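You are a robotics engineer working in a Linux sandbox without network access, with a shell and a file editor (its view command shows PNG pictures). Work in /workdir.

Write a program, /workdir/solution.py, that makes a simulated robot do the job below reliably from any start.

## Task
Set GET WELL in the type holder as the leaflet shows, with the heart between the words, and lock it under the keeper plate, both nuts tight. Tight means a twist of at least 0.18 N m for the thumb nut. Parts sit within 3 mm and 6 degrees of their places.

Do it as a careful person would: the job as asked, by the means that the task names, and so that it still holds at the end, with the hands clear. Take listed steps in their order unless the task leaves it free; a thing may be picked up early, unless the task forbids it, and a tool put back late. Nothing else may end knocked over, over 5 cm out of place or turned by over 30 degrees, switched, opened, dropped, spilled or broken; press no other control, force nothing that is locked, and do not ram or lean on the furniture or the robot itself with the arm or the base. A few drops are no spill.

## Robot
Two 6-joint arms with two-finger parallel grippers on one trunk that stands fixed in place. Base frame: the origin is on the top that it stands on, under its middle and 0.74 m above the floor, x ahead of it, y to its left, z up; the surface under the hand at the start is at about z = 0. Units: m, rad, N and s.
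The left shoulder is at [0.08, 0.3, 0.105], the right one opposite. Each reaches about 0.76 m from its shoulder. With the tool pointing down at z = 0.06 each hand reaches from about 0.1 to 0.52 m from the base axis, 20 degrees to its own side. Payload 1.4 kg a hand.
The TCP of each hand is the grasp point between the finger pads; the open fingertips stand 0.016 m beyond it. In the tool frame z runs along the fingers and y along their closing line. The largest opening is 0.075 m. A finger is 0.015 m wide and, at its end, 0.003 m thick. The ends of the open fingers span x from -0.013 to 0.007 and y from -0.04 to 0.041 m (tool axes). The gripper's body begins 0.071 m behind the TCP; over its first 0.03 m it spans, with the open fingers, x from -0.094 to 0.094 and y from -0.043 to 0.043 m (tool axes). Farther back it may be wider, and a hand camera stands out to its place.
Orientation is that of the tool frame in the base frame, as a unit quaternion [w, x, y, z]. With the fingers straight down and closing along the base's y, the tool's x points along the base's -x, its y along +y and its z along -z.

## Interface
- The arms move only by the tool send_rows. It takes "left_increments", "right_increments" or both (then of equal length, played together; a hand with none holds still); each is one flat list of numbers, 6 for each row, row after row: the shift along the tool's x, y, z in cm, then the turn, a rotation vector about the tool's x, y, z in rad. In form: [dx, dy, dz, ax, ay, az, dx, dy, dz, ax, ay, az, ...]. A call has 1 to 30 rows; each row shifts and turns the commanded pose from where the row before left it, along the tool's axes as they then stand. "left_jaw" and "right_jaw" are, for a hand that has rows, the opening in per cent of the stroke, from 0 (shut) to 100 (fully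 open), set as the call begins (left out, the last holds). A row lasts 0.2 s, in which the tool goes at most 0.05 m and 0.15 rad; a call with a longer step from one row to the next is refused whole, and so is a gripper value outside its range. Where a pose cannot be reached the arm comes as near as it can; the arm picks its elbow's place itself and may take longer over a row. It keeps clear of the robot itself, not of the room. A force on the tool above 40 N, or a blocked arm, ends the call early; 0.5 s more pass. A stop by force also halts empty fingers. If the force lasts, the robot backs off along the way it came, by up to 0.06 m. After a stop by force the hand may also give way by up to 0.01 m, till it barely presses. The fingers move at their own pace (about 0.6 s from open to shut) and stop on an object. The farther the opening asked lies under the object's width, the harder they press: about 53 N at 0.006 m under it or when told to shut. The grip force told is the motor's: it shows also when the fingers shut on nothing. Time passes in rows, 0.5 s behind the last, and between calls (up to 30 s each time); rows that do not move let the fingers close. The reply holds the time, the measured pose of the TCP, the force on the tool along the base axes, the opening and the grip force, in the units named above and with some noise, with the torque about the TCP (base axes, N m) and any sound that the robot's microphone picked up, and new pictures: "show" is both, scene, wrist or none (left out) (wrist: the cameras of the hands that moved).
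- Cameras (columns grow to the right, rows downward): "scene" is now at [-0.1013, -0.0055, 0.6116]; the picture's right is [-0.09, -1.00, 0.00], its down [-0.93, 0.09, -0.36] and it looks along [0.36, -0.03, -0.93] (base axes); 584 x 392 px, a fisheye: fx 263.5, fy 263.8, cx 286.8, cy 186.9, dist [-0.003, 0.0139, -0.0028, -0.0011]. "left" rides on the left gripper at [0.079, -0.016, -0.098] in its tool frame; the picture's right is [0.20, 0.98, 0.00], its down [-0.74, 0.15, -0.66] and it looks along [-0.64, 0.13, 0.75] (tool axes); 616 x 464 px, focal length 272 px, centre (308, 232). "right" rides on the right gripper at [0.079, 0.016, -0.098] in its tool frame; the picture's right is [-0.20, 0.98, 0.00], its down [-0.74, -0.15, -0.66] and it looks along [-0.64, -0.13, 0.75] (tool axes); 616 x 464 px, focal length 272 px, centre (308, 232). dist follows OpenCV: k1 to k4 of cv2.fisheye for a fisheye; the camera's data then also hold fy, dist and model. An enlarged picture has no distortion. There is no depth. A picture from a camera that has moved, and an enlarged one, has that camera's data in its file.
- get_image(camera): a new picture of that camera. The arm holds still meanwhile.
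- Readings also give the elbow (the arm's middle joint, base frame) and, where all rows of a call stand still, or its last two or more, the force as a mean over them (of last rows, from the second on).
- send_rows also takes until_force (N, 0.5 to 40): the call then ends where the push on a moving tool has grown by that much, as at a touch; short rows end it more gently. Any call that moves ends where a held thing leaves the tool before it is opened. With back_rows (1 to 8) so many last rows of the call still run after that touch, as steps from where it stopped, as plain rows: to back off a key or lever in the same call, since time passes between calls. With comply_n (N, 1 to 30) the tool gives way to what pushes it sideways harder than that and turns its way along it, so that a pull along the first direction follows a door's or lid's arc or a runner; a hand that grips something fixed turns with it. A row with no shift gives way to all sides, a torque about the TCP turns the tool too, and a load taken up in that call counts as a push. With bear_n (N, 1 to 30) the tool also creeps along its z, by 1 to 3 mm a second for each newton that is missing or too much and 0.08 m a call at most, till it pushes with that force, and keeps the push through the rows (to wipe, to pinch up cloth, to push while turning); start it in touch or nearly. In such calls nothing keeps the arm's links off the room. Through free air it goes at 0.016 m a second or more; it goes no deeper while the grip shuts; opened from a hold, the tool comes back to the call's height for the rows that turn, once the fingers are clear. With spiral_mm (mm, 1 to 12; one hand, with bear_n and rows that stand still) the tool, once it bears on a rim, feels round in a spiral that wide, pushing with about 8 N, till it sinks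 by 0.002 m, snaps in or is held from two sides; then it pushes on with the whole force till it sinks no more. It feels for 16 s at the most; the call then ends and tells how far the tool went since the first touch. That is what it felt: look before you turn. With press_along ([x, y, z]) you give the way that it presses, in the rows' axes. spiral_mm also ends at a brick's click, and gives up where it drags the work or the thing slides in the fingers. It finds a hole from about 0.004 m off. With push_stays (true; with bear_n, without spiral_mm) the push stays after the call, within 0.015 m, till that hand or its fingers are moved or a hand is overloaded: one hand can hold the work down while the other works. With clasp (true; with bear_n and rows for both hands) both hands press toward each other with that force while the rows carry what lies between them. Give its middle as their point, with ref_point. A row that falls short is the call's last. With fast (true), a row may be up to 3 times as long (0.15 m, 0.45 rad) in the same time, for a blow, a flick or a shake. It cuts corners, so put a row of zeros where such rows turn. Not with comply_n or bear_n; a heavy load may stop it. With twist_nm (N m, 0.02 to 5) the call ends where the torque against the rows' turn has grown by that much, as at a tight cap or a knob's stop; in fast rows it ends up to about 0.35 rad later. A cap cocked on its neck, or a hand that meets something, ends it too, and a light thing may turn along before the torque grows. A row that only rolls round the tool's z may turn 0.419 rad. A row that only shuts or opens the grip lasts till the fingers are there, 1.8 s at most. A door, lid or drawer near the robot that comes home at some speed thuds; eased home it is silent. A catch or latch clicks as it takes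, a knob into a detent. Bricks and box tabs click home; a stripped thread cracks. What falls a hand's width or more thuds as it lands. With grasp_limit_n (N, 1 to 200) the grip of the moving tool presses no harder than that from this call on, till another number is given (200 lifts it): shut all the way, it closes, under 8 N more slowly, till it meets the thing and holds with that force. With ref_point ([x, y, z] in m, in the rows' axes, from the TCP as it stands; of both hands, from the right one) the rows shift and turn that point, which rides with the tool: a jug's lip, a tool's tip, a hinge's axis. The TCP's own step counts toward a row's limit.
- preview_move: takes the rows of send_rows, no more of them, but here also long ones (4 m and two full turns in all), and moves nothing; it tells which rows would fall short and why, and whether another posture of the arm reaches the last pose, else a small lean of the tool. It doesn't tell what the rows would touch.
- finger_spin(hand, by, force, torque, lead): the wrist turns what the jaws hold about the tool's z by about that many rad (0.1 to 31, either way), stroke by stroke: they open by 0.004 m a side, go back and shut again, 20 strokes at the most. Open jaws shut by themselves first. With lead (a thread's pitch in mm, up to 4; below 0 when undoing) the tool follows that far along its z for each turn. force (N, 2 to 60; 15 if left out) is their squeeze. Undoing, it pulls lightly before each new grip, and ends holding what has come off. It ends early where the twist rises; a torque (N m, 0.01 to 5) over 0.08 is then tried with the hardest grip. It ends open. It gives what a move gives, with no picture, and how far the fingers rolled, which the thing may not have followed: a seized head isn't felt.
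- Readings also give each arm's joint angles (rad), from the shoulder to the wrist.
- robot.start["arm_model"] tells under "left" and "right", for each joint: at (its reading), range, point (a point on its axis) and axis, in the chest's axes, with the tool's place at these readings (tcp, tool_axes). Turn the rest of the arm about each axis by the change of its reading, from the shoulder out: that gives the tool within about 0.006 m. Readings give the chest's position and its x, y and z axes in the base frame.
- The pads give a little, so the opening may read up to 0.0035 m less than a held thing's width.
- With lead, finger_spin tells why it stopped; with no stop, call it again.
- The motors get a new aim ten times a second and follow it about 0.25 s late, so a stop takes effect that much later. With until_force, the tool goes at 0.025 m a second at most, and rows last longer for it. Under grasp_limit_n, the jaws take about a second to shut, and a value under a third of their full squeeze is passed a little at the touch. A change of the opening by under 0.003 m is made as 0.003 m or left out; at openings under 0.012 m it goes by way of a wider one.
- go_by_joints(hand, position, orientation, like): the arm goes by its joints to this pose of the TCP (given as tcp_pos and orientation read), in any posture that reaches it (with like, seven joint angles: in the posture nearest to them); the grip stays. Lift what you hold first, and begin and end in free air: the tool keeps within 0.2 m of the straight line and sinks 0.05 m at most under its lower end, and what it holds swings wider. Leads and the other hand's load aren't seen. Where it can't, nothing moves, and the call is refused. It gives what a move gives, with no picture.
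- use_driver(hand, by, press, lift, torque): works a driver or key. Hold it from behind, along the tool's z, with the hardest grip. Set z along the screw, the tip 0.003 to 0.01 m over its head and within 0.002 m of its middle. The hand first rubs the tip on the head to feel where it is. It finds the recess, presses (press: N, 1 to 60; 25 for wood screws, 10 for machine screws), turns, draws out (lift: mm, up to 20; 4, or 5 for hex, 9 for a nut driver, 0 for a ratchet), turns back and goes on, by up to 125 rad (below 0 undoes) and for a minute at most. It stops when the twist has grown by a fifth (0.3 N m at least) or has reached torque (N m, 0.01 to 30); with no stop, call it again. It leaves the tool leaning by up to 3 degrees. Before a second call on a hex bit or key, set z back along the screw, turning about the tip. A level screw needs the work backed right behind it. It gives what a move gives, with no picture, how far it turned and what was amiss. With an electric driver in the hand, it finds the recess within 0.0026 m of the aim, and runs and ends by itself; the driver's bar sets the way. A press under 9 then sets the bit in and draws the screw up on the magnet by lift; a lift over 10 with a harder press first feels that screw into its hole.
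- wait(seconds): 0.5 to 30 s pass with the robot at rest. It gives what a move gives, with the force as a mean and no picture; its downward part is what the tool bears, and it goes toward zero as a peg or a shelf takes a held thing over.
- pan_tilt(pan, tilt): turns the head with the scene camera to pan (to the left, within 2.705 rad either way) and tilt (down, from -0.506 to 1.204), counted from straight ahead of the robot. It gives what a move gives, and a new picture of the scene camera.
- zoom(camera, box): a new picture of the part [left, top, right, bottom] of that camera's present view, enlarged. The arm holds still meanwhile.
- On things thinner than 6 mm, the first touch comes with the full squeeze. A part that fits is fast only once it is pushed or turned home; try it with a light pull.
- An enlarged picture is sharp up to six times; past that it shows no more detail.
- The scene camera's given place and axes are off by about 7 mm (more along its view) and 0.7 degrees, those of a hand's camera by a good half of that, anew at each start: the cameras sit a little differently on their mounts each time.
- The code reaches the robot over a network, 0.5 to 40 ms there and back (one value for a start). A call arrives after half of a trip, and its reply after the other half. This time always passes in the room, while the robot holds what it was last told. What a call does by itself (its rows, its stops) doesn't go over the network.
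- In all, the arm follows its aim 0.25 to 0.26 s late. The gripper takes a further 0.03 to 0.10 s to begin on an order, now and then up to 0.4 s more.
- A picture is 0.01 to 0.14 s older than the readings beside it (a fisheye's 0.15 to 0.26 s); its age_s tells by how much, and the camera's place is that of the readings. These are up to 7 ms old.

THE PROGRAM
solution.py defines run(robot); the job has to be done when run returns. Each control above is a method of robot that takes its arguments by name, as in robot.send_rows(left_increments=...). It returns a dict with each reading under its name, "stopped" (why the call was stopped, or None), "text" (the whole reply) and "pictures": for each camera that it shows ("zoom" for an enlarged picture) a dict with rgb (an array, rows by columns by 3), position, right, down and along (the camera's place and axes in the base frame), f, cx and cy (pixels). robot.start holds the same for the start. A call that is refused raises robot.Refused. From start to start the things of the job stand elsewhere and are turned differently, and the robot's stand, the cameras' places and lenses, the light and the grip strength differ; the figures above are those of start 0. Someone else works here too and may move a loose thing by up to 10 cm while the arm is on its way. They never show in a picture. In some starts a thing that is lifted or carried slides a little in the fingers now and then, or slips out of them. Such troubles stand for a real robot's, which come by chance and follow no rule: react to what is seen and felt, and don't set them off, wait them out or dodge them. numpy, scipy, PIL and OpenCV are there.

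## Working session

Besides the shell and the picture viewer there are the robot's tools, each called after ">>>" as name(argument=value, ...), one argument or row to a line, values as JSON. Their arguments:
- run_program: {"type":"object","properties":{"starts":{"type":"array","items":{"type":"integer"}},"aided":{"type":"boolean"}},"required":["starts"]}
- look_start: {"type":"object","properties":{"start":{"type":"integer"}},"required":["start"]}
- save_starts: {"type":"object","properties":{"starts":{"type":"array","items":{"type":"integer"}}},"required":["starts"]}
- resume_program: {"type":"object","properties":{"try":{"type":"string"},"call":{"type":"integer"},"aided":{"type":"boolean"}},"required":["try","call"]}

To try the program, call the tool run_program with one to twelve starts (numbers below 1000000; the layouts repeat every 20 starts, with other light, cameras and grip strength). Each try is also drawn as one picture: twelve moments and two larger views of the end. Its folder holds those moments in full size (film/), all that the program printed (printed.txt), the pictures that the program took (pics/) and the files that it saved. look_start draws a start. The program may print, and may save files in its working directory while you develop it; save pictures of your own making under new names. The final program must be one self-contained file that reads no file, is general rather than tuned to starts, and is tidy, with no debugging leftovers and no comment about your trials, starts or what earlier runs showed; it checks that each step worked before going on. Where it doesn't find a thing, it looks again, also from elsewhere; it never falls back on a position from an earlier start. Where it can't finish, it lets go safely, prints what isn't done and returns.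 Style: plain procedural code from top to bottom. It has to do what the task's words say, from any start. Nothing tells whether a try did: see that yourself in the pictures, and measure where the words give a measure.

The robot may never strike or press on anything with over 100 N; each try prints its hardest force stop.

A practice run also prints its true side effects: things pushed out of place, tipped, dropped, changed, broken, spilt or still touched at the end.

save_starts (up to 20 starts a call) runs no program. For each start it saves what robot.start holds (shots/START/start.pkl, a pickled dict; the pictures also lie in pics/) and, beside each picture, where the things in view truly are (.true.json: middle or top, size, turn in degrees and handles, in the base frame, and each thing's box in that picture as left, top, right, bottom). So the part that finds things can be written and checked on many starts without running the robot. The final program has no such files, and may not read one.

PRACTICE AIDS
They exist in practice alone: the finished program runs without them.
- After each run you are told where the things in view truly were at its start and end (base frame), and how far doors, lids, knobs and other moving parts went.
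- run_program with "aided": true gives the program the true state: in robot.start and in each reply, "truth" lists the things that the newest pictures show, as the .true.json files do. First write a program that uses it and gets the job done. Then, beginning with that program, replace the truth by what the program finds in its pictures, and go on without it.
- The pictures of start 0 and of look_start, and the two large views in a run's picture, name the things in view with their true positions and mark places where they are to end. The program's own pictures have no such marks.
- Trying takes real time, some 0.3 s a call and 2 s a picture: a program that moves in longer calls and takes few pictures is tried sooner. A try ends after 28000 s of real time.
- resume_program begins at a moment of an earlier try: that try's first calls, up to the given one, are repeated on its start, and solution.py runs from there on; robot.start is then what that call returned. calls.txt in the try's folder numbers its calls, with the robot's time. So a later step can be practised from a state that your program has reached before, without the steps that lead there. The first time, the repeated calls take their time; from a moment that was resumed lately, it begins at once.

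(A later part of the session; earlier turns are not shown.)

```bash
cd /workdir && cat dev/shim.py dev/w1.py dev/dv.py dev/rp.py dev/a24.py dev/b11.py dev/brief.sh dev/ed.py
```

```text
# ======== dev shim
import lzma as _lz, pickle as _pk, traceback as _tb, time as _time, base64 as _b64
np.set_printoptions(precision=2,suppress=True,linewidth=170)
LOG=[]
class Spy:
    def __init__(s,robot):
        s.r=robot;s.start=robot.start;s.Refused=robot.Refused;s.keep('start',{},robot.start)
    def keep(s,name,kw,r):
        e={k:v for k,v in r.items() if k!='pictures'};e['pictures']={}
        for c,p in r.get('pictures',{}).items():
            e['pictures'][c]={k:v for k,v in p.items() if k!='rgb'}
        LOG.append((name,kw,e))
    def __getattr__(s,name):
        def f(**kw):
            try: r=getattr(s.r,name)(**kw)
            except s.Refused as x: LOG.append((name,kw,str(x)));raise
            s.keep(name,kw,r);return r
        return f
def say(*a): print('[%d]'%(len(LOG)-1),*[round(float(x),2) if isinstance(x,(float,np.floating)) else x for x in a])
def dd(a,b): return (difference(a,b)*[1,1,1,1/DEGREE,1/DEGREE,1/DEGREE]).round(1)
def ps(p): return '(%.1f %.1f %.1f yaw %.1f tilt %.1f)'%(*p[:3,3],heading(p)/DEGREE,tilt_of(p)/DEGREE)
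def watch(name,after):
    f=globals()[name]
    def g(*a,**k):
        n=len(LOG);r=f(*a,**k);after(r,len(LOG)-n,*a,**k);return r
    globals()[name]=g
_run=globals().get('run')
def run(robot):
    t=_time.process_time()
    try: globals().get('experiment',_run)(Spy(robot))
    except Exception: print(_tb.format_exc())
    finally:
        if 'REPLAY' not in globals(): _pk.dump(_lz.compress(_pk.dumps(LOG)),open('log.pkl','wb'))
        print('calls',len(LOG),'cpu %.0f'%(_time.process_time()-t));print('\n'*3000)
def thaw(robot):
    import zlib
    w=_pk.loads(zlib.decompress(_b64.b64decode(STATE)));w['robot']=robot
    for a in w['arms'].values(): a['robot']=robot
    for t in w['things']:
        for i in t.pop('gi',[]): t['grip']=SETTING_GRIPS[t['kind']][i]
    return w
def tn(t): return '%s:%s'%(t['kind'],t['sign'])
def _things(w): say('things',['%s %.2f %s%s'%(t['sign'] or t['kind'],t['match'],middle_of(t)[:2].round().astype(int),'!' if t['sure'] else '') for t in w['things'] if t['seat'] is None])
watch('survey',lambda r,n,w:_things(w))
watch('look_about',lambda r,n,w,a:_things(w))
SC=[]
def _sc(name):
    f=globals()[name]
    def g(view,shape,*a,**k):
        r=f(view,shape,*a,**k);SC.append(([n for n in SHAPES if SHAPES[n] is shape]+['?'])[0][0]+'%.2f'%r[1]);return r
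    globals()[name]=g
_sc('fit_edges');_sc('search_edges')
def sc(n=4):
    r=' '.join(SC[-n:]);SC.clear();return r
watch('find_holder',lambda r,n,w:say('holder',ps(w['holder']['pose']),sc(1)))
watch('choose_grip',lambda r,n,w,t,s:say('grip',tn(t),ps(t['pose']),r[0]['name'],'w',r[1]['width'],'set' if any(r[1] is g for g in SETTING_GRIPS[t['kind']]) else 'relay','lean %.0f'%(lean_of(t['pose']@r[1]['tool'])/DEGREE),'previews',n))
watch('find_again',lambda r,n,w,a,t:say(' found',r,tn(t),ps(t['pose']),'m %.2f %.2f'%(t.get('merit',0),t['match']),sc(1)))
def hs(t):
    off=inverse(t['grip']['tool'])@inverse(t['held']);return 'held off %s %s'%(off[:3,3].round(1),(turn_of(off)/DEGREE).round(1))
watch('pick_up',lambda r,n,w,a,t,g:say(' picked',n,'gap %.1f'%gap_now(a),hs(t),sc(30)))
watch('choose_spot',lambda r,n,w,a,s:say(' spot',ps(r)))
watch('lay_down',lambda r,n,w,a,s:say(' laid',n))
def _si(r,n,w,a,s,reach):
    R=w['holder']['pose'][:3,:3];d=r@R
    say('  sight',(d.mean(0) if len(d)>2 else d.ravel()).round(1),'max %.1f'%length(r[:,:2]).max(),hs(a['load']),ps(w['holder']['pose']),sc(3),'F',a['reading'][a['name']+'_force'])
watch('sight',_si)
watch('sits_right',lambda r,n,w,a,t,s:say(' sits',r,dd(inverse(w['holder']['pose'])@t['pose'],s),sc(2)))
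watch('recover',lambda r,n,w:say('recovered',sc(6)))
watch('fit_arm',lambda r,n,arm,S:say('calibrated',arm['name'],arm['offsets']*1e3,arm['mount'][:3,3],'grid',ps(arm['grid']),len(S)))
watch('turn_nut',lambda r,n,w,a,s,o:say('  turn',r,'h %.1f'%(s[2,3]-11),'T',a['reading'][a['name']+'_ft_torque'],'gf',a['reading'][a['name']+'_gripper_force'],'roll %.2f'%polar(a,tool_now(a))[5]))
watch('draw_tight',lambda r,n,w,a,s:say('  tight',r,n,'h %.1f'%(s[2,3]-11),[e[2][a['name']+'_ft_torque'][2] for e in LOG[-n:]]))
MV=[]
watch('move_to',lambda r,n,a,t,within=1.0,points=HAND_POINTS,**k:(MV.append(n),say('   move_to off',n,'%.1f/%.1f'%(farthest(tool_now(a),t,points),within),'elbow %.2f'%joints_now(a)[2]) if farthest(tool_now(a),t,points)>within+1 else 0))
import glob,os,sys,json,pickle
for f in sorted(glob.glob('/workdir/src/[a-y]_*.py')): exec(compile(open(f).read(),f,'exec'))
sys.path.append('/workdir');from mont import mont
from io0 import loadpic,loadrun
np.set_printoptions(precision=3,suppress=True,linewidth=170)
def V(f):
    if not f.startswith('/'): f=glob.glob('/workdir/runs/'+f.split(':')[0]+'*/pics/'+f.split(':')[1]+'*.png')[-1]
    v=make_view(loadpic(f));v['file']=f;return v
def draw(v,items,s=2,crop=None,gamma=0.7):
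    im=cv2.resize((255*(v['rgb'][:,:,::-1]/255.)**gamma).astype('u1'),None,fx=s,fy=s,interpolation=cv2.INTER_CUBIC)
    for k,P in enumerate(items):
        for u,w in (project(v,P[:,:3])+.5)*s-.5:
            if 1<u<im.shape[1]-2 and 1<w<im.shape[0]-2: im[int(round(w)),int(round(u))-1:int(round(u))+1]=[(255,0,255),(255,255,0),(0,0,255),(0,255,0)][k%4]
    if crop is not None:
        c=(project(v,crop[0])*s).astype(int);h=crop[1];im=cv2.copyMakeBorder(im,h,h,h,h,0)[max(0,c[1]):max(0,c[1])+2*h,max(0,c[0]):max(0,c[0])+2*h]
    return im
def bundle(obs,model,par,fixed,widths=(3,2,2,1.5,1.5,1,1,.8,.8),damp=3.):
    """obs: dicts view,pose,spread,(others),(key),(arg); poses sharing key are one"""
    names=[k for k in par if k not in fixed];K=len(names);keys=sorted({o.setdefault('key',i) for i,o in enumerate(obs)},key=str)
    for o in obs: o.setdefault('about',o['pose'])
    for wd in widths:
        H=np.zeros((K+6*len(keys),)*2);b=np.zeros(len(H));sc=[]
        for o in obs:
            v=o['view'];arg=o.get('arg',());M=model(par,*arg);E=M['edges'];vis=visible_edges(v,M,o['pose'],o.get('others',()))
            ok=(E[:,None,:6]==vis[None,:,:6]).all(2).any(1)
            e=placed(o['pose'],E[ok]);w_=max(.7,wd*v['f']/900);n,m,w=nearest_edges(v,e,w_);p0=project(v,e[:,:3])
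            J=np.zeros((len(m),len(H)));i=K+6*keys.index(o['key'])
            for k in range(K): J[:,k]=((project(v,apply(o['pose'],model({**par,names[k]:par[names[k]]+1e-4},*arg)['edges'][ok,:3]))-p0)*n).sum(1)/1e-4
            for k in range(6): J[:,i+k]=((project(v,apply(nudged(o['pose'],np.eye(6)[k]*1e-5),E[ok,:3]))-p0)*n).sum(1)/1e-5
            W=w/(1+(m/w_)**2)**2;H+=(J.T*W)@J;b+=(J.T*W)@m;F=1/np.square(o['spread'],dtype=float);H[i:i+6,i:i+6]+=np.diag(F);b[i:i+6]+=F*difference(o['about'],o['pose'])
            sc.append(np.mean(w*np.exp(-.5*m*m)))
        dx=np.linalg.solve(H+np.diag([damp]*K+[1e-6]*6*len(keys)),b)
        for k in range(K): par[names[k]]+=dx[k]
        for o in obs: i=K+6*keys.index(o['key']);o['pose']=nudged(o['pose'],dx[i:i+6])
    print(np.round(sc,2));print({k:round(float(v),2) for k,v in par.items()})
def tool_read(r,h):
    q=r[h+'_orientation'];T=shift(1000*np.array(r[h+'_tcp_pos']));T[:3,:3]=Rotation.from_quat([*q[1:],q[0]]).as_matrix();return T
import lzma
def rundir(name): return glob.glob('/workdir/runs/'+name)[0] if '*' in name else '/workdir/runs/'+name
def loadlog(name):
    d=rundir(name);L=pickle.loads(lzma.decompress(pickle.load(open(d+'/log.pkl','rb'))))
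    by={}
    for f in sorted(glob.glob(d+'/pics/*.png'),key=lambda f:int(os.path.basename(f).split('_')[0])): by.setdefault(os.path.basename(f)[:-4].split('_')[1],[]).append(f)
    for n,kw,r in L:
        if isinstance(r,dict):
            for c,p in r['pictures'].items(): p['file']=by[c].pop(0) if by.get(c) else None
    return L
def pic(L,i,c=None):
    P=L[i][2]['pictures'];p=dict(P[c or list(P)[0]]);p['rgb']=cv2.imread(p['file'])[:,:,::-1].copy();return p
def truth0(s):
    th={}
    for c in ['scene','left','right']:
        for t in json.load(open(f'/workdir/shots/{s%20}/pics/000_{c}.true.json'))['things']: th[(t['name'],tuple(t['centre']))]=t
    return list(th.values())
"""replay: rp(run, upto, code='own'|'new') -> (globals, world); snapshot for resume"""
from dv import *
import io,contextlib,base64,zlib
class Halt(BaseException): pass
class Replay:
    class Refused(Exception): pass
    def __init__(s,L,upto): s.L=L;s.i=0;s.upto=upto;s.start=s.get(0)
    def get(s,i):
        r=s.L[i][2]
        if isinstance(r,str): raise s.Refused(r)
        return {**r,'pictures':{c:pic(s.L,i,c) for c in r['pictures']}}
    def __getattr__(s,name):
        def f(**kw):
            s.i+=1
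            if s.i>s.upto or s.i>=len(s.L): raise Halt()
            assert s.L[s.i][0]==name,(s.i,name,s.L[s.i][0])
            return s.get(s.i)
        return f
def rp(run,upto,hook=None,quiet=True):
    g={'REPLAY':1};exec(compile(open(rundir(run)+'/solution.py').read(),'sol','exec'),g);W=[]
    f=g['make_way'];g['make_way']=lambda w,*a:(W.append(w),f(w,*a))[1]
    if hook: hook(g)
    with contextlib.redirect_stdout(io.StringIO()) if quiet else contextlib.nullcontext():
        try: g['_run'](g['Spy'](Replay(loadlog(run),upto)))
        except Halt: pass
    return g,W[-1]
def freeze(g,w):
    w['robot']=None
    for a in w['arms'].values():
        a['robot']=None;a['reading']={k:v for k,v in a['reading'].items() if k!='pictures'}
    for t in w['things']:
        if 'grip' in t: t['gi']=[i for i,x in enumerate(g['SETTING_GRIPS'][t['kind']]) if x is t['grip']]
    return pickle.dumps(w)
if __name__=='__main__':
    run,upto=sys.argv[1],int(sys.argv[2]);g,w=rp(run,upto);L=loadlog(run)
    for n,a in w['arms'].items():
        v=make_view(pic(L,0,n));a.setdefault('lens',{'f':v['f'],'centre':v['centre'],'size':np.array(v['rgb'].shape[1::-1])})
    open('/workdir/dev/st_%s_%d.py'%(run,upto),'w').write("STATE=%r\n"%base64.b64encode(zlib.compress(freeze(g,w))))
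from dv import *
import time
def fake_world(s):
    st=pickle.load(open(f'/workdir/shots/{s}/start.pkl','rb'))
    class R: start=st
    w={'robot':R,'arms':{n:make_arm(R,n) for n in ARM_BASES},'things':[]}
    for t in truth0(s):
        n=t['name'];c=1e3*np.array(t['centre']);y=(t.get('yaw') or 0)*DEGREE
        if 'block' in n: p=standing(*c[:2],c[2]-12.5,y);k='block';sg=n.split()[-2].upper() if 'letter' in n else 'heart'
        elif 'nut' in n: p=standing(*c[:2],6,y);k='nut';sg=None
        elif n=='keeper plate': p=standing(*c[:2],15,y);k='plate';sg=None
        elif 'holder' in n: p=standing(*c[:2],23,y);k='holder';sg=None
        else: continue
        if (t.get('tilt') or 0)>80: p=standing(*c[:2],8,y)@turn(Y*np.pi/2)@shift(-Z*12);sg=None
        w['things'].append(dict(kind=k,pose=p,sign=sg,match=1,sure=True,seat=None,merit=2))
    w['holder']=loose(w,'holder')[0];pl=loose(w,'plate')[0]['pose'][:3,3]
    w['spots']=[np.array([x,y,6.]) for x in np.arange(pl[0]-235+42,520,16) for y in np.arange(pl[1]-348,pl[1]+348,16)]
    return w
if __name__=='__main__':
  clear_of_itself=lambda a,p:True
  import dv;dv.clear_of_itself=lambda a,p:True;dv.make_way=lambda w,a=None:None
  for s in range(20):
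    w=fake_world(s);out=[];t0=time.time()
    for name,kind,sign,seat in steps():
        c=candidates(w,kind,sign,seat)
        if not c: continue
        t=c[0];o=str(sign or kind)+':'
        try:
            for k in range(4):
                arm,g=choose_grip(w,t,seat);st=any(g is x for x in SETTING_GRIPS[kind]);o+='%s%d/%d'%(arm['name'][0],g['width'],lean_of(t['pose']@g['tool'])/DEGREE)
                if st: break
                arm['load']=t;t.update(held=inverse(g['tool']),width=g['width']);p=choose_spot(w,arm,seat);arm['load']=None;t['pose']=settled(p);t['sign']=sign;o+='>(%d,%d)'%tuple(p[:2,3])
        except RuntimeError as e: o+=' FAIL '+str(e)
        o+=' T'+setting_grips(w,kind,seat)[0][1]['name'][0] if kind=='nut' else '';t['seat']=seat;t['pose']=w['holder']['pose']@seat;out.append(o)
    print(s,' '.join(out),'%.0fs'%(time.time()-t0))
# regression: things_in on logged hover zooms and scene zooms, old results vs new
from rp import *
import time,dv
out=[]
if not os.path.exists('found.pkl'):
  for run in ['018_start22','018_start28','018_start30','018_start26','010_start3']:
    def hook(g):
        f=g['things_in']
        def ti(view,others=(),near=None):
            r=f(view,others,near);n=len(g['LOG'])-1
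            if near is None: n=[i for i in range(n-10,n+1) if 'zoom' in g['LOG'][i][2].get('pictures',{}) and np.allclose(g['camera_pose'](g['LOG'][i][2]['pictures']['zoom']),view['pose'])][-1]
            out.append(dict(run=run,call=n,pose=view['pose'],others=list(others),near=near,old=[dict(x) for x in r]));return r
        g['things_in']=ti
    rp(run,620 if '28' in run else 150 if '30' in run else 5000,hook)
  pickle.dump(out,open('found.pkl','wb'))
out=pickle.load(open('found.pkl','rb'));Ls={};print(len(out));tt=0
def ds(t): return '%s:%s %s t%.0f m%.2f'%(t['kind'][0],t['sign'],middle_of(t).round().astype(int),tilt_of(t['pose'])/DEGREE,t['merit'])
for o in out:
    L=Ls.get(o['run']) or Ls.setdefault(o['run'],loadlog(o['run']))
    v=make_view(pic(L,o['call']));v['pose']=o['pose'];t0=time.time();new=things_in(v,o['others'],(),o['near']);dt=time.time()-t0;tt+=dt
    same=lambda a,b:a['kind']==b['kind'] and a['sign']==b['sign'] and length(middle_of(a)-middle_of(b))<(2.5 if o['near'] is not None else 6) and abs(tilt_of(a['pose'])-tilt_of(b['pose']))<.12
    lost=[ds(a) for a in o['old'] if not any(same(a,b) for b in new)];got=[ds(b) for b in new if not any(same(a,b) for a in o['old'])]
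    if lost or got or dt>4: print(o['run'][-7:],o['call'],'near' if o['near'] is not None else 'scene','lost',lost,'got',got,'%.1fs'%dt)
print(tt)
#!/bin/bash
for d in /workdir/runs/$1_*; do echo "== $(basename $d): taps $(grep -c ' sight ' $d/printed.txt) picks $(grep -c ' picked ' $d/printed.txt) off $(grep -c 'move_to off' $d/printed.txt)"; grep -E 'Trying|Not done|GET WELL|Traceback|Error|^calls|sits False|found False' $d/printed.txt | cut -c1-${2:-170} | uniq -c | head -${3:-14}; grep ' tight ' $d/printed.txt | sed -E 's/(\[[0-9]+\]) +tight (\w+ [0-9]+ h \S+).*, (.*, .*)\]/\1 \2 \3/' | tr '\n' ';'; echo; done
def sub(f,a,b):
    s=open('/workdir/src/'+f).read();assert s.count(a)==1,(f,a,s.count(a));open('/workdir/src/'+f,'w').write(s.replace(a,b))
def redef(f,name,new):
    import re
    s=open('/workdir/src/'+f).read();a=s.index('def '+name+'(');m=re.search(r'\n\n\n(?=\S)|\n*\Z',s[a:]);
    open('/workdir/src/'+f,'w').write(s[:a]+new.strip('\n')+s[a+m.start():])
```

```bash
cd /workdir && nproc && free -g | head -2 && ls runs | tail -30 && ls dev | tr '\n' ' ' && cat runs/018_start22/printed.txt | head -150 | cut -c1-220
```

```text
2
               total        used        free      shared  buff/cache   available
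Mem:               3           0           3           0           0           3
003_start0
004_start0
005_start0
006_start10
006_start18
006_start5
006_start8
007_start4
008_start0
008_start12
008_start9
009_start10
009_start11
009_start12
009_start18
009_start2
009_start8
010_start3
010_start6
011_start3
012_start3
013_start3
014_start3
015_start3
016_start3
017_start3
018_start22
018_start26
018_start28
018_start30
V.pkl a1.py a10.py a11.py a12.py a13.py a14.py a15.py a16.py a17.py a18.py a19.py a2.py a20.py a21.py a22.py a23.py a24.py a25.py a26.py a27.py a3.py a4.py a5.py a6.py a7.py a8.py a9.py b1.py b10.py b11.py b2.py b3.py b4.py b5.py b6.py b7.py b8.py b9.py brief.sh dv.py e1.py e2.py e3.py e4.py e5.py ed.py edge0.py grid0.py io0.py kin0.py lib0.py rp.py shim.py signs.pkl src_018 st_010_start3_801.py w1.py x1.py x2.py x3.py x4.py x5.py x6.py [19] calibrated left [  0.    -4.91   6.21   3.25 -17.17 -13.6 ] [ 78.56 -12.58 -94.78] grid (-7.7 -6.0 0.0 yaw -0.3 tilt 0.0) 7
[36] calibrated right [  0.    -5.24   7.53  -8.31  -2.78 -50.6 ] [ 77.73  12.55 -92.95] grid (-3.1 22.4 0.0 yaw 0.1 tilt 0.0) 7
[48] things ['plate 0.00 [424 -84]', 'holder 0.00 [312 -71]', 'heart 0.98 [ 302 -439]', 'L 0.98 [ 275 -379]', 'E 0.98 [ 158 -294]', 'E 0.98 [215 171]', 'G 0.95 [162 112]', 'nut 0.00 [ 397 -357]', 'C 0.97 [ 320 -285]', 'W
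[50] things ['plate 0.00 [424 -84]', 'holder 0.00 [312 -71]', 'heart 0.98 [ 302 -439]', 'L 0.98 [ 275 -379]', 'E 0.98 [ 158 -294]', 'E 0.98 [215 171]', 'G 0.95 [162 112]', 'nut 0.00 [ 397 -357]', 'C 0.97 [ 320 -285]', 'W
[52] things ['plate 0.00 [424 -84]', 'holder 0.00 [312 -71]', 'heart 0.98 [ 302 -439]', 'L 0.98 [ 275 -379]', 'E 0.98 [ 158 -294]', 'E 0.98 [215 171]', 'G 0.95 [162 112]', 'nut 0.00 [ 397 -357]', 'C 0.97 [ 320 -285]', 'W
[55] holder (312.1 -63.1 23.0 yaw -83.9 tilt 0.2) h0.68
[56] grip block:G (162.1 111.9 4.4 yaw -104.6 tilt 0.3) right w 18 set lean 12 previews 1
[59]  found True block:G (164.4 117.4 0.4 yaw -104.5 tilt 0.5) m 2.22 0.85 b0.37
[74]  picked 15 gap 17.3 held off [-0.2 -0.   1.4] [-0.   0.2 -0.2] b0.86 b0.87 b0.89
[77]   sight [  0.2  -0.4 -26.7] max 0.5 held off [ 0.  -0.   1.2] [ 0.   0.2 -0.2] (311.9 -63.1 23.4 yaw -84.0 tilt 0.1) h0.78 h0.90 b0.92 F [-0.5, 0.6, -0.2]
[80]   sight [-1.1 -0.6 -7.6] max 1.4 held off [-0.1 -0.1  1.3] [-0.1  0.2 -0.4] (312.1 -63.0 23.3 yaw -83.9 tilt 0.1) h0.85 h0.89 b0.93 F [0.0, 0.9, 0.4]
[83]   sight [-0.6 -0.3 -2.3] max 0.7 held off [-0.2 -0.1  1.4] [-0.1  0.2 -0.2] (312.1 -63.0 23.1 yaw -83.9 tilt 0.0) h0.85 h0.89 b0.92 F [0.4, 0.4, -0.8]
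[88]  sits True [0.1 0.5 0.2 0.1 0.2 0.2] h0.83 b0.92
[89] grip block:E (215.2 170.7 8.2 yaw -61.4 tilt 0.1) right w 18 relay lean 22 previews 1
[92]  found True block:E (216.1 176.0 6.1 yaw -61.3 tilt 0.0) m 2.22 0.79 b0.38
[98]    move_to off 5 2.7/1.5 elbow 0.99
[105]  picked 13 gap 16.9 held off [-0.1 -0.1 -1.2] [-0.2  0.1 -0.2] b0.83 b0.85 b0.77 b0.77 b0.77 b0.77 b0.69 b0.67 b0.61 b0.76 b0.67 b0.77
[106]  spot (343.1 -348.9 5.1 yaw -120.3 tilt 0.6)
[113]  laid 8
[114] grip block:E (158.0 -294.0 2.5 yaw 27.5 tilt 0.4) right w 16 relay lean 22 previews 1
[118]  found True block:E (163.8 -287.6 0.4 yaw 30.0 tilt 0.0) m 2.28 0.93 b0.44
[127]  picked 9 gap 15.5 held off [0.3 0.1 0.8] [ 0.3 -0.  -0.1] b0.88 b0.79 b0.86
[128]  spot (247.1 -173.1 5.1 yaw -120.2 tilt 0.6)
[132]  spot (263.0 -317.1 5.1 yaw 179.8 tilt 0.6)
[135]  spot (391.0 -253.1 5.1 yaw -150.2 tilt 0.6)
[143]    move_to off 5 7.3/2.0 elbow 2.04
[146]  laid 19
[147] grip block:E (384.6 -257.4 6.0 yaw -150.6 tilt 0.0) right w 18 set lean 12 previews 1
[150]  found True block:E (384.9 -256.9 6.4 yaw -152.4 tilt 0.1) m 2.23 0.83 b0.28
[165]  picked 15 gap 16.9 held off [-0.7 -0.  -0.7] [-0.   0.2 -0.3] b0.84 b0.86 b0.90
[168]   sight [  0.5  -0.7 -31. ] max 1.0 held off [-0.5  0.1 -0.9] [ 0.2 -0.  -0.1] (312.0 -63.2 23.6 yaw -83.8 tilt 0.2) h0.80 h0.89 b0.91 F [0.4, -0.1, 0.5]
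[171]   sight [ 0.1  2.4 -8. ] max 2.4 held off [-0.7  0.  -0.7] [ 0.1  0.1 -0.2] (312.2 -62.9 23.3 yaw -83.8 tilt 0.1) h0.83 h0.88 b0.91 F [0.8, -0.1, -0.2]
[174]   sight [-0.6 -0.6 -5.1] max 0.9 held off [-0.7 -0.1 -0.7] [ 0.   0.3 -0.3] (312.2 -62.9 23.3 yaw -83.8 tilt 0.1) h0.84 h0.89 b0.91 F [-1.0, -0.1, 0.8]
[177]   sight [-0.7 -0.3 -3.9] max 0.8 held off [-0.6 -0.1 -0.7] [-0.1  0.1 -0.4] (312.2 -63.0 23.3 yaw -83.8 tilt 0.1) h0.84 h0.90 b0.89 F [-0.4, -0.6, -0.7]
[180]   sight [-0.4 -0.3 -1.1] max 0.6 held off [-0.8 -0.2 -0.6] [-0.3  0.3 -0.5] (312.2 -62.9 23.2 yaw -83.8 tilt 0.1) h0.85 h0.88 b0.91 F [0.7, -0.2, 0.9]
[184]  sits True [ 0.2  0.1 -0.1  0.   0.2  0.4] h0.83 b0.91
[187] grip block:T (287.7 282.9 7.2 yaw 158.8 tilt 0.3) left w 18 relay lean 0 previews 3
[190]  found True block:T (283.7 283.5 5.8 yaw 158.7 tilt 0.1) m 2.31 0.93 b0.31
[198]  picked 8 gap 17.3 held off [-0.8 -0.  -0.2] [ 0.2 -0.7  0.2] b0.85 b0.89 b0.91
[199]  spot (246.8 99.0 5.1 yaw -149.8 tilt 0.7)
[207]  laid 9
[210] grip block:T (247.5 99.4 6.0 yaw -149.7 tilt 0.0) right w 18 set lean 12 previews 3
[214]  found True block:T (250.5 103.2 6.3 yaw -149.7 tilt 0.2) m 2.26 0.85 b0.39
[225]    move_to off 5 3.7/1.0 elbow 1.23
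Trying the T in pocket 3 again, as the right arm stopped: stopped in row 4 (right hand): the held thing left the tool; the commanded pose is now the measured one.
[236] recovered b0.87 b0.87
[237] grip block:E (345.7 -348.4 6.0 yaw -120.0 tilt 0.0) right w 18 set lean 0 previews 1
[240]  found True block:E (345.6 -349.3 6.3 yaw -119.9 tilt 0.1) m 2.25 0.87 b0.29
[252] things ['plate 0.00 [424 -84]', 'holder 0.00 [312 -63]!', 'heart 0.97 [ 302 -439]', 'L 0.98 [ 275 -379]', 'E 1.00 [ 346 -349]!', 'nut 0.00 [ 397 -357]', 'C 0.97 [ 322 -286]', 'W 0.94 [526  -2]', 'L 0.98 [384 257]',
[253] grip block:T (247.1 99.4 12.3 yaw -152.5 tilt 89.5) right w 26 relay lean 34 previews 1
[257]  found True block:T (245.4 104.0 14.3 yaw -8.2 tilt 90.1) m 2.22 0.87 b0.62
[273]  picked 16 gap 25.2 held off [0.  0.  0.9] [ 0.1  0.3 -0.4] b0.88 b0.91 b0.89
[274]  spot (374.9 -257.3 7.9 yaw 89.7 tilt 20.3)
[278]  spot (262.9 -257.3 7.9 yaw 89.7 tilt 20.3)
[281]  spot (372.8 -432.7 7.9 yaw 59.7 tilt 20.3)
Trying the T in pocket 3 again, as the right arm stopped: stopped in row 4 (right hand): the held thing left the tool; the commanded pose is now the measured one.
[284] recovered 
[296] things ['plate 0.00 [424 -84]', 'holder 0.00 [312 -63]!', 'heart 0.97 [ 302 -439]', 'L 0.98 [ 275 -379]', 'E 1.00 [ 346 -349]!', 'nut 0.00 [ 397 -357]', 'C 0.97 [ 322 -286]', 'W 0.94 [526  -2]', 'L 0.98 [384 257]',
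[298] things ['plate 0.00 [424 -84]', 'holder 0.00 [312 -63]!', 'heart 0.97 [ 302 -439]', 'L 0.98 [ 275 -379]', 'E 1.00 [ 346 -349]!', 'nut 0.00 [ 397 -357]', 'C 0.97 [ 322 -286]', 'W 0.94 [526  -2]', 'L 0.98 [384 257]',
[300] things ['plate 0.00 [424 -84]', 'holder 0.00 [312 -63]!', 'heart 0.97 [ 302 -439]', 'L 0.98 [ 275 -379]', 'E 1.00 [ 346 -349]!', 'nut 0.00 [ 397 -357]', 'C 0.97 [ 322 -286]', 'W 0.94 [526  -2]', 'L 0.98 [384 257]',
[312] things ['plate 0.00 [424 -84]', 'holder 0.00 [312 -63]!', 'heart 0.97 [ 302 -439]', 'L 0.98 [ 275 -379]', 'E 1.00 [ 346 -349]!', 'nut 0.00 [ 397 -357]', 'C 0.97 [ 322 -286]', 'W 0.94 [526  -2]', 'L 0.98 [384 257]',
[316] things ['plate 0.00 [424 -84]', 'holder 0.00 [312 -63]!', 'heart 0.97 [ 302 -439]', 'L 0.98 [ 275 -379]', 'E 1.00 [ 346 -349]!', 'nut 0.00 [ 397 -347]!', 'C 0.97 [ 322 -286]', 'W 0.94 [526  -2]', 'L 0.98 [384 257]'
[318] things ['plate 0.00 [424 -84]', 'holder 0.00 [312 -63]!', 'heart 0.97 [ 302 -439]', 'L 0.98 [ 275 -379]', 'E 1.00 [ 346 -349]!', 'nut 0.00 [ 397 -347]!', 'C 0.97 [ 322 -286]', 'W 0.94 [526  -2]', 'L 0.98 [384 257]'
[321] things ['plate 0.00 [424 -84]', 'holder 0.00 [312 -63]!', 'heart 0.97 [ 302 -439]', 'L 0.98 [ 275 -379]', 'E 1.00 [ 346 -349]!', 'nut 0.00 [ 397 -347]!', 'C 0.97 [ 322 -286]', 'W 0.94 [526  -2]', 'L 0.98 [384 257]'
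[326] things ['plate 0.00 [424 -84]', 'holder 0.00 [312 -63]!', 'heart 0.97 [ 302 -439]', 'L 0.98 [ 275 -379]', 'E 1.00 [ 346 -349]!', 'nut 0.00 [ 397 -347]!', 'C 0.97 [ 322 -286]', 'W 0.94 [526  -2]', 'L 0.98 [384 257]'
Not done: the T in pocket 3, the heart in pocket 4, the W in pocket 5, the E in pocket 6, the L in pocket 7, the L in pocket 8, the keeper plate, the left nut, the right nut; the block is not to be found.
calls 328 cpu 33
```

View /workdir/start0/pics/000_scene.png

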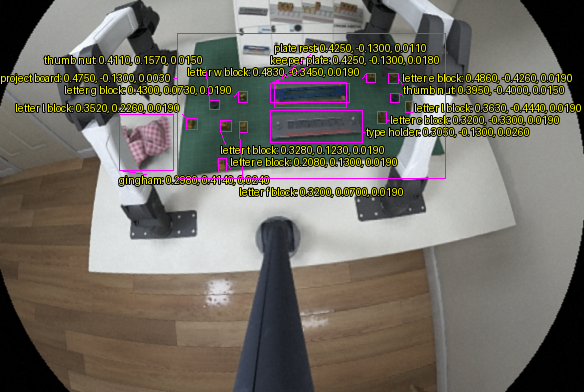

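```bash
cd /workdir && python - <<'E'
import json
for s in (0,8):
    th={}
    for c in ['scene','left','right']:
        for t in json.load(open(f'/workdir/shots/{s}/pics/000_{c}.true.json'))['things']: th[(t['name'],tuple(t['centre']))]=t
    for t in th.values(): print(s,{k:v for k,v in t.items() if k!='box'})
E
for r in 26 28 30; do dev/brief.sh 018 | head -0; done; dev/brief.sh 018
```

```text
0 {'name': 'type holder', 'centre': [0.305, -0.13, 0.026], 'size': [0.25, 0.074, 0.039], 'yaw': -90.0, 'tilt': 0, 'foot_top_z': [0.006, 0.045]}
0 {'name': 'letter g block', 'centre': [0.43, 0.073, 0.019], 'size': [0.016, 0.026, 0.025], 'yaw': 112.0, 'tilt': 0, 'foot_top_z': [0.006, 0.031]}
0 {'name': 'letter e block', 'centre': [0.486, -0.426, 0.019], 'size': [0.016, 0.026, 0.025], 'yaw': 27.0, 'tilt': 0, 'foot_top_z': [0.006, 0.031]}
0 {'name': 'letter t block', 'centre': [0.328, 0.123, 0.019], 'size': [0.016, 0.026, 0.025], 'yaw': 165.0, 'tilt': 0, 'foot_top_z': [0.006, 0.031]}
0 {'name': 'letter w block', 'centre': [0.483, -0.345, 0.019], 'size': [0.016, 0.026, 0.025], 'yaw': -10.0, 'tilt': 0, 'foot_top_z': [0.006, 0.031]}
0 {'name': 'letter e block', 'centre': [0.208, 0.13, 0.019], 'size': [0.016, 0.026, 0.025], 'yaw': 97.0, 'tilt': 0, 'foot_top_z': [0.006, 0.031]}
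0 {'name': 'letter l block', 'centre': [0.363, -0.444, 0.019], 'size': [0.016, 0.026, 0.025], 'yaw': 90.0, 'tilt': 0, 'foot_top_z': [0.006, 0.031]}
0 {'name': 'letter l block', 'centre': [0.352, 0.226, 0.019], 'size': [0.016, 0.026, 0.025], 'yaw': -111.0, 'tilt': 0, 'foot_top_z': [0.006, 0.031]}
0 {'name': 'keeper plate', 'centre': [0.425, -0.13, 0.018], 'size': [0.236, 0.04, 0.006], 'yaw': -90.0, 'tilt': 0, 'foot_top_z': [0.015, 0.021]}
0 {'name': 'thumb nut', 'centre': [0.411, 0.157, 0.015], 'size': [0.028, 0.028, 0.018], 'yaw': -37.0, 'tilt': 0, 'foot_top_z': [0.006, 0.024]}
0 {'name': 'thumb nut', 'centre': [0.395, -0.4, 0.015], 'size': [0.028, 0.028, 0.018], 'yaw': -90.0, 'tilt': 0, 'foot_top_z': [0.006, 0.024]}
0 {'name': 'letter c block', 'centre': [0.32, -0.33, 0.019], 'size': [0.016, 0.026, 0.025], 'yaw': -83.0, 'tilt': 0, 'foot_top_z': [0.006, 0.031]}
0 {'name': 'gingham', 'centre': [0.298, 0.414, 0.024], 'corners': [[0.198, 0.428, 0.001], [0.278, 0.29, 0.016], [0.417, 0.331, 0.001], [0.355, 0.504, 0.001]], 'top_z': 0.068, 'own_corners': [[0.328, 0.511, 0.003], [0.226, 0.451, 0.001], [0.268, 0.474, 0.027], [0.417, 0.331, 0.001]], 'lies_open': 0.22}
0 {'name': 'plate rest', 'centre': [0.425, -0.13, 0.011], 'size': [0.21, 0.07, 0.009], 'yaw': -90.0, 'tilt': 0, 'foot_top_z': [0.006, 0.015]}
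0 {'name': 'project board', 'centre': [0.475, -0.13, 0.003], 'size': [0.78, 0.57, 0.006], 'yaw': -90.0, 'tilt': 0, 'foot_top_z': [0.0, 0.006]}
0 {'name': 'letter f block', 'centre': [0.32, 0.07, 0.019], 'size': [0.016, 0.026, 0.025], 'yaw': -90.0, 'tilt': 0, 'foot_top_z': [0.006, 0.031]}
8 {'name': 'type holder', 'centre': [0.309, -0.176, 0.026], 'size': [0.25, 0.074, 0.039], 'yaw': -97.0, 'tilt': 0, 'foot_top_z': [0.006, 0.045]}
8 {'name': 'letter g block', 'centre': [0.194, 0.214, 0.019], 'size': [0.016, 0.026, 0.025], 'yaw': 112.0, 'tilt': 0, 'foot_top_z': [0.006, 0.031]}
8 {'name': 'letter e block', 'centre': [0.358, -0.463, 0.019], 'size': [0.016, 0.026, 0.025], 'yaw': -79.0, 'tilt': 0, 'foot_top_z': [0.006, 0.031]}
8 {'name': 'letter t block', 'centre': [0.143, 0.051, 0.013], 'size': [0.016, 0.026, 0.025], 'yaw': -54.0, 'tilt': 0, 'foot_top_z': [0.0, 0.025]}
8 {'name': 'letter w block', 'centre': [0.5, -0.338, 0.019], 'size': [0.016, 0.026, 0.025], 'yaw': -147.0, 'tilt': 0, 'foot_top_z': [0.006, 0.031]}
8 {'name': 'letter e block', 'centre': [0.168, 0.142, 0.008], 'size': [0.016, 0.026, 0.025], 'yaw': -30.0, 'tilt': 90, 'foot_top_z': [0.0, 0.016]}
8 {'name': 'letter l block', 'centre': [0.324, 0.023, 0.019], 'size': [0.016, 0.026, 0.025], 'yaw': -86.0, 'tilt': 0, 'foot_top_z': [0.006, 0.031]}
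8 {'name': 'keeper plate', 'centre': [0.425, -0.13, 0.018], 'size': [0.236, 0.04, 0.006], 'yaw': -90.0, 'tilt': 0, 'foot_top_z': [0.015, 0.021]}
8 {'name': 'thumb nut', 'centre': [0.395, 0.14, 0.015], 'size': [0.028, 0.028, 0.018], 'yaw': -90.0, 'tilt': 0, 'foot_top_z': [0.006, 0.024]}
8 {'name': 'thumb nut', 'centre': [0.395, -0.4, 0.015], 'size': [0.028, 0.028, 0.018], 'yaw': -90.0, 'tilt': 0, 'foot_top_z': [0.006, 0.024]}
8 {'name': 'letter c block', 'centre': [0.32, -0.33, 0.019], 'size': [0.016, 0.026, 0.025], 'yaw': -83.0, 'tilt': 0, 'foot_top_z': [0.006, 0.031]}
8 {'name': 'gingham', 'centre': [0.298, 0.414, 0.024], 'corners': [[0.198, 0.428, 0.001], [0.278, 0.29, 0.016], [0.417, 0.331, 0.001], [0.355, 0.504, 0.001]], 'top_z': 0.068, 'own_corners': [[0.328, 0.511, 0.003], [0.226, 0.451, 0.001], [0.268, 0.474, 0.027], [0.417, 0.331, 0.001]], 'lies_open': 0.22}
8 {'name': 'plate rest', 'centre': [0.425, -0.13, 0.011], 'size': [0.21, 0.07, 0.009], 'yaw': -90.0, 'tilt': 0, 'foot_top_z': [0.006, 0.015]}
8 {'name': 'project board', 'centre': [0.475, -0.13, 0.003], 'size': [0.78, 0.57, 0.006], 'yaw': -90.0, 'tilt': 0, 'foot_top_z': [0.0, 0.006]}
8 {'name': 'letter f block', 'centre': [0.32, 0.07, 0.019], 'size': [0.016, 0.026, 0.025], 'yaw': -90.0, 'tilt': 0, 'foot_top_z': [0.006, 0.031]}
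8 {'name': 'leaflet', 'centre': [0.656, -0.13, 0.139], 'size': [0.42, 0.193, 0.265], 'yaw': -90.0, 'tilt': 0, 'foot_top_z': [0.006, 0.271]}
== 018_start22: taps 8 picks 6 off 3
      2 Trying the T in pocket 3 again, as the right arm stopped: stopped in row 4 (right hand): the held thing left the tool; the commanded pose is now the measured one.
      1 Not done: the T in pocket 3, the heart in pocket 4, the W in pocket 5, the E in pocket 6, the L in pocket 7, the L in pocket 8, the keeper plate, the left nut, the right 
      1 calls 328 cpu 33

== 018_start26: taps 4 picks 1 off 0
      1 [90]  sits False [-1.5 -0.3  2.7  0.  -0.2  0. ] h0.80 b0.77
      1 Trying the G in pocket 1 again, as the block does not sit right.
     15 Trying the G in pocket 1 again, as no hand can take hold of a block where it lies.
      1 Not done: the G in pocket 1, the E in pocket 2, the T in pocket 3, the heart in pocket 4, the W in pocket 5, the E in pocket 6, the L in pocket 7, the L in pocket 8, the 
      1 calls 97 cpu 14

== 018_start28: taps 21 picks 25 off 8
      1 [192]  found False block:T (129.1 47.8 8.2 yaw -54.7 tilt 0.4) m 2.12 0.99 
      1 Trying the T in pocket 3 again, as the right arm stopped: stopped in row 7 (right hand): the held thing left the tool; the commanded pose is now the measured one.
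      1 [233]  found False block:None (166.4 132.7 15.1 yaw 154.5 tilt 88.5) m 1.67 0.00 b0.42
      1 [483]  found False block:E (249.1 -21.1 30.4 yaw 119.1 tilt 49.4) m 1.91 0.79 b0.29
      1 [489]  found False block:None (166.6 132.5 15.4 yaw 157.2 tilt 88.7) m 1.66 0.00 b0.24
      1 Trying the E in pocket 6 again, as the right arm stopped: stopped in row 4 (right hand): the held thing left the tool; the commanded pose is now the measured one.
      1 Not done: the E in pocket 6, the L in pocket 7, the L in pocket 8, the keeper plate, the left nut, the right nut; the E in pocket 6 takes too many tries.
      1 calls 1024 cpu 81

== 018_start30: taps 6 picks 2 off 2
     16 Trying the T in pocket 3 again, as the right arm stopped: out of reach.
      1 Not done: the T in pocket 3, the heart in pocket 4, the W in pocket 5, the E in pocket 6, the L in pocket 7, the L in pocket 8, the keeper plate, the left nut, the right 
      1 calls 353 cpu 24
```

```bash
cd /workdir && cat dev/b2.py; grep -n -E 'plate|nut' runs/010_start3/printed.txt | cut -c1-200 | head -20; ls runs/010_start3/film
```

```text
from dv import *
import sys
L=loadlog(sys.argv[1]);ims=[]
for i in map(int,sys.argv[2:]):
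    while not (isinstance(L[i][2],dict) and L[i][2]['pictures']): i-=1
    p=pic(L,i);im=(255*(p['rgb'][:,:,::-1]/255.)**0.75).astype('u1');im=cv2.resize(im,(480,362),interpolation=cv2.INTER_AREA);cv2.putText(im,str(i),(5,22),0,0.8,(0,0,255),2);ims.append(im)
while len(ims)%3: ims.append(0*ims[0])
cv2.imwrite('/tmp/a.png',np.vstack([np.hstack(ims[k:k+3]) for k in range(0,len(ims),3)]))
3:[48] things ['holder 0.00 [ 313 -132]', 'plate 0.00 [ 430 -131]', 'heart 0.97 [ 274 -489]', 'L 0.95 [ 486 -397]', 'nut 0.00 [ 409 -403]', 'W 0.88 [ 487 -323]', 'C 0.96 [ 332 -334]', 'G 0.95 [463  71
4:[52] things ['holder 0.00 [ 313 -132]', 'plate 0.00 [ 430 -131]', 'heart 0.97 [ 274 -489]', 'L 0.95 [ 486 -397]', 'nut 0.00 [ 402 -398]!', 'W 0.88 [ 487 -323]', 'C 0.96 [ 332 -334]', 'G 0.95 [463  7
5:[54] things ['holder 0.00 [ 313 -132]', 'plate 0.00 [ 430 -131]', 'heart 0.97 [ 274 -489]', 'L 0.95 [ 486 -397]', 'nut 0.00 [ 402 -398]!', 'W 0.88 [ 487 -323]', 'C 0.96 [ 332 -334]', 'G 0.95 [463  7
124:[553] things ['holder 0.00 [ 311 -129]!', 'plate 0.00 [ 430 -131]', 'L 0.95 [ 486 -397]', 'nut 0.00 [ 402 -398]!', 'C 0.96 [ 332 -334]', 'F 0.98 [325  68]', 'nut 0.00 [401 139]', 'L 0.90 [221   3]
158:[699] grip plate:None (430.0 -131.0 15.0 yaw -88.9 tilt 0.0) right w 40 set lean 0 previews 1
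159:[701]  found True plate:None (431.2 -128.3 15.1 yaw -89.9 tilt 0.1) m 0.00 0.00 p0.95
167:[737] grip nut:None (400.6 138.9 3.6 yaw -120.0 tilt 0.4) right w 28 relay lean 22 previews 1
168:[740]  found True nut:None (400.2 141.3 6.0 yaw -120.0 tilt 0.3) m 1.52 0.00 n0.86
173:[772] grip nut:None (401.7 -397.8 5.1 yaw -120.0 tilt 0.2) right w 28 set lean 0 previews 1
174:[775]  found True nut:None (402.0 -398.2 5.5 yaw -120.0 tilt 0.2) m 1.86 0.00 n0.70
307:Trying again, as the nut does not sit right.
309:[817] grip nut:None (311.1 -24.9 38.8 yaw -60.0 tilt 4.3) right w 28 set lean 4 previews 1
310:[820]  found False nut:None (311.1 -24.9 38.8 yaw -60.0 tilt 4.3) m 1.86 0.00 n0.30
311:[823] things ['holder 0.00 [ 311 -129]!', 'C 0.96 [ 332 -334]', 'F 0.98 [325  68]', 'nut 0.00 [ 327 -413]']
312:[824] grip nut:None (327.3 -413.3 6.0 yaw -119.9 tilt 0.0) right w 28 set lean 0 previews 1
313:[827]  found True nut:None (328.2 -412.9 5.7 yaw -119.9 tilt 0.4) m 2.01 0.00 n0.79
382:Not done: the right nut; the nut is not to be found.
00_0s.png
01_45s.png
02_81s.png
03_121s.png
04_177s.png
05_246s.png
06_339s.png
07_465s.png
08_637s.png
09_747s.png
10_1010s.png
11_1099s.png
```

View /workdir/runs/010_start3/film.png

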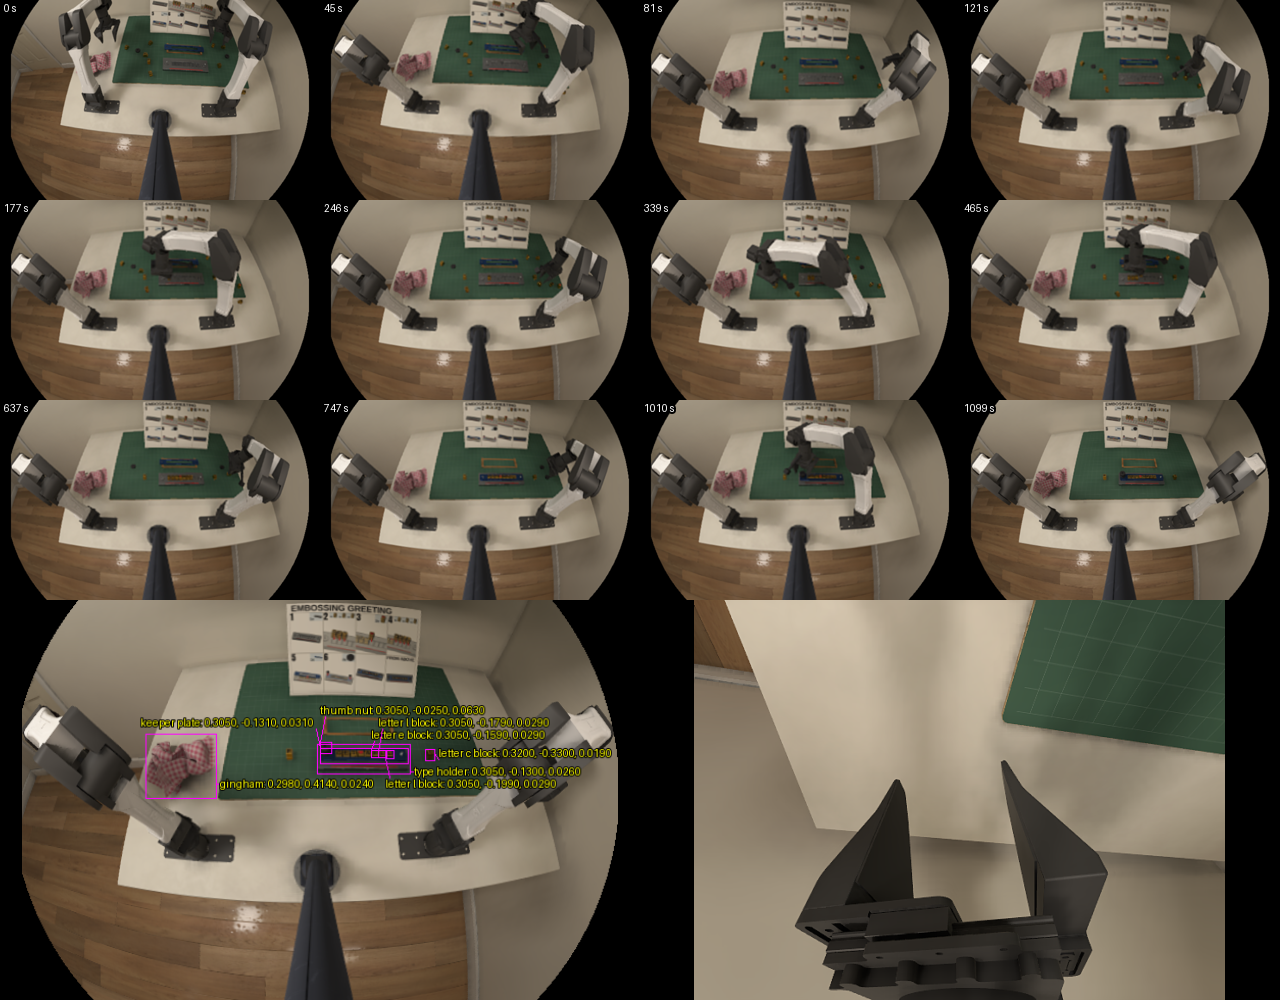

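```bash
cd /workdir/dev && python b2.py 010_start3 701 705 709 712 716 720 && echo ok
```

```text
Traceback (most recent call last):
  File "/workdir/dev/b2.py", line 1, in <module>
    from dv import *
  File "/workdir/dev/dv.py", line 2, in <module>
    for f in sorted(glob.glob('/workdir/src/[a-y]_*.py')): exec(compile(open(f).read(),f,'exec'))
                                                           ~~~~^^^^^^^^^^^^^^^^^^^^^^^^^^^^^^^^^^
  File "/workdir/src/f_survey.py", line 4, in <module>
    MIDDLES = {"block": BLOCK_MIDDLE, "nut": Z * 12, "plate": Z * 3, "holder": Z * 0}
                        ^^^^^^^^^^^^
NameError: name 'BLOCK_MIDDLE' is not defined
```

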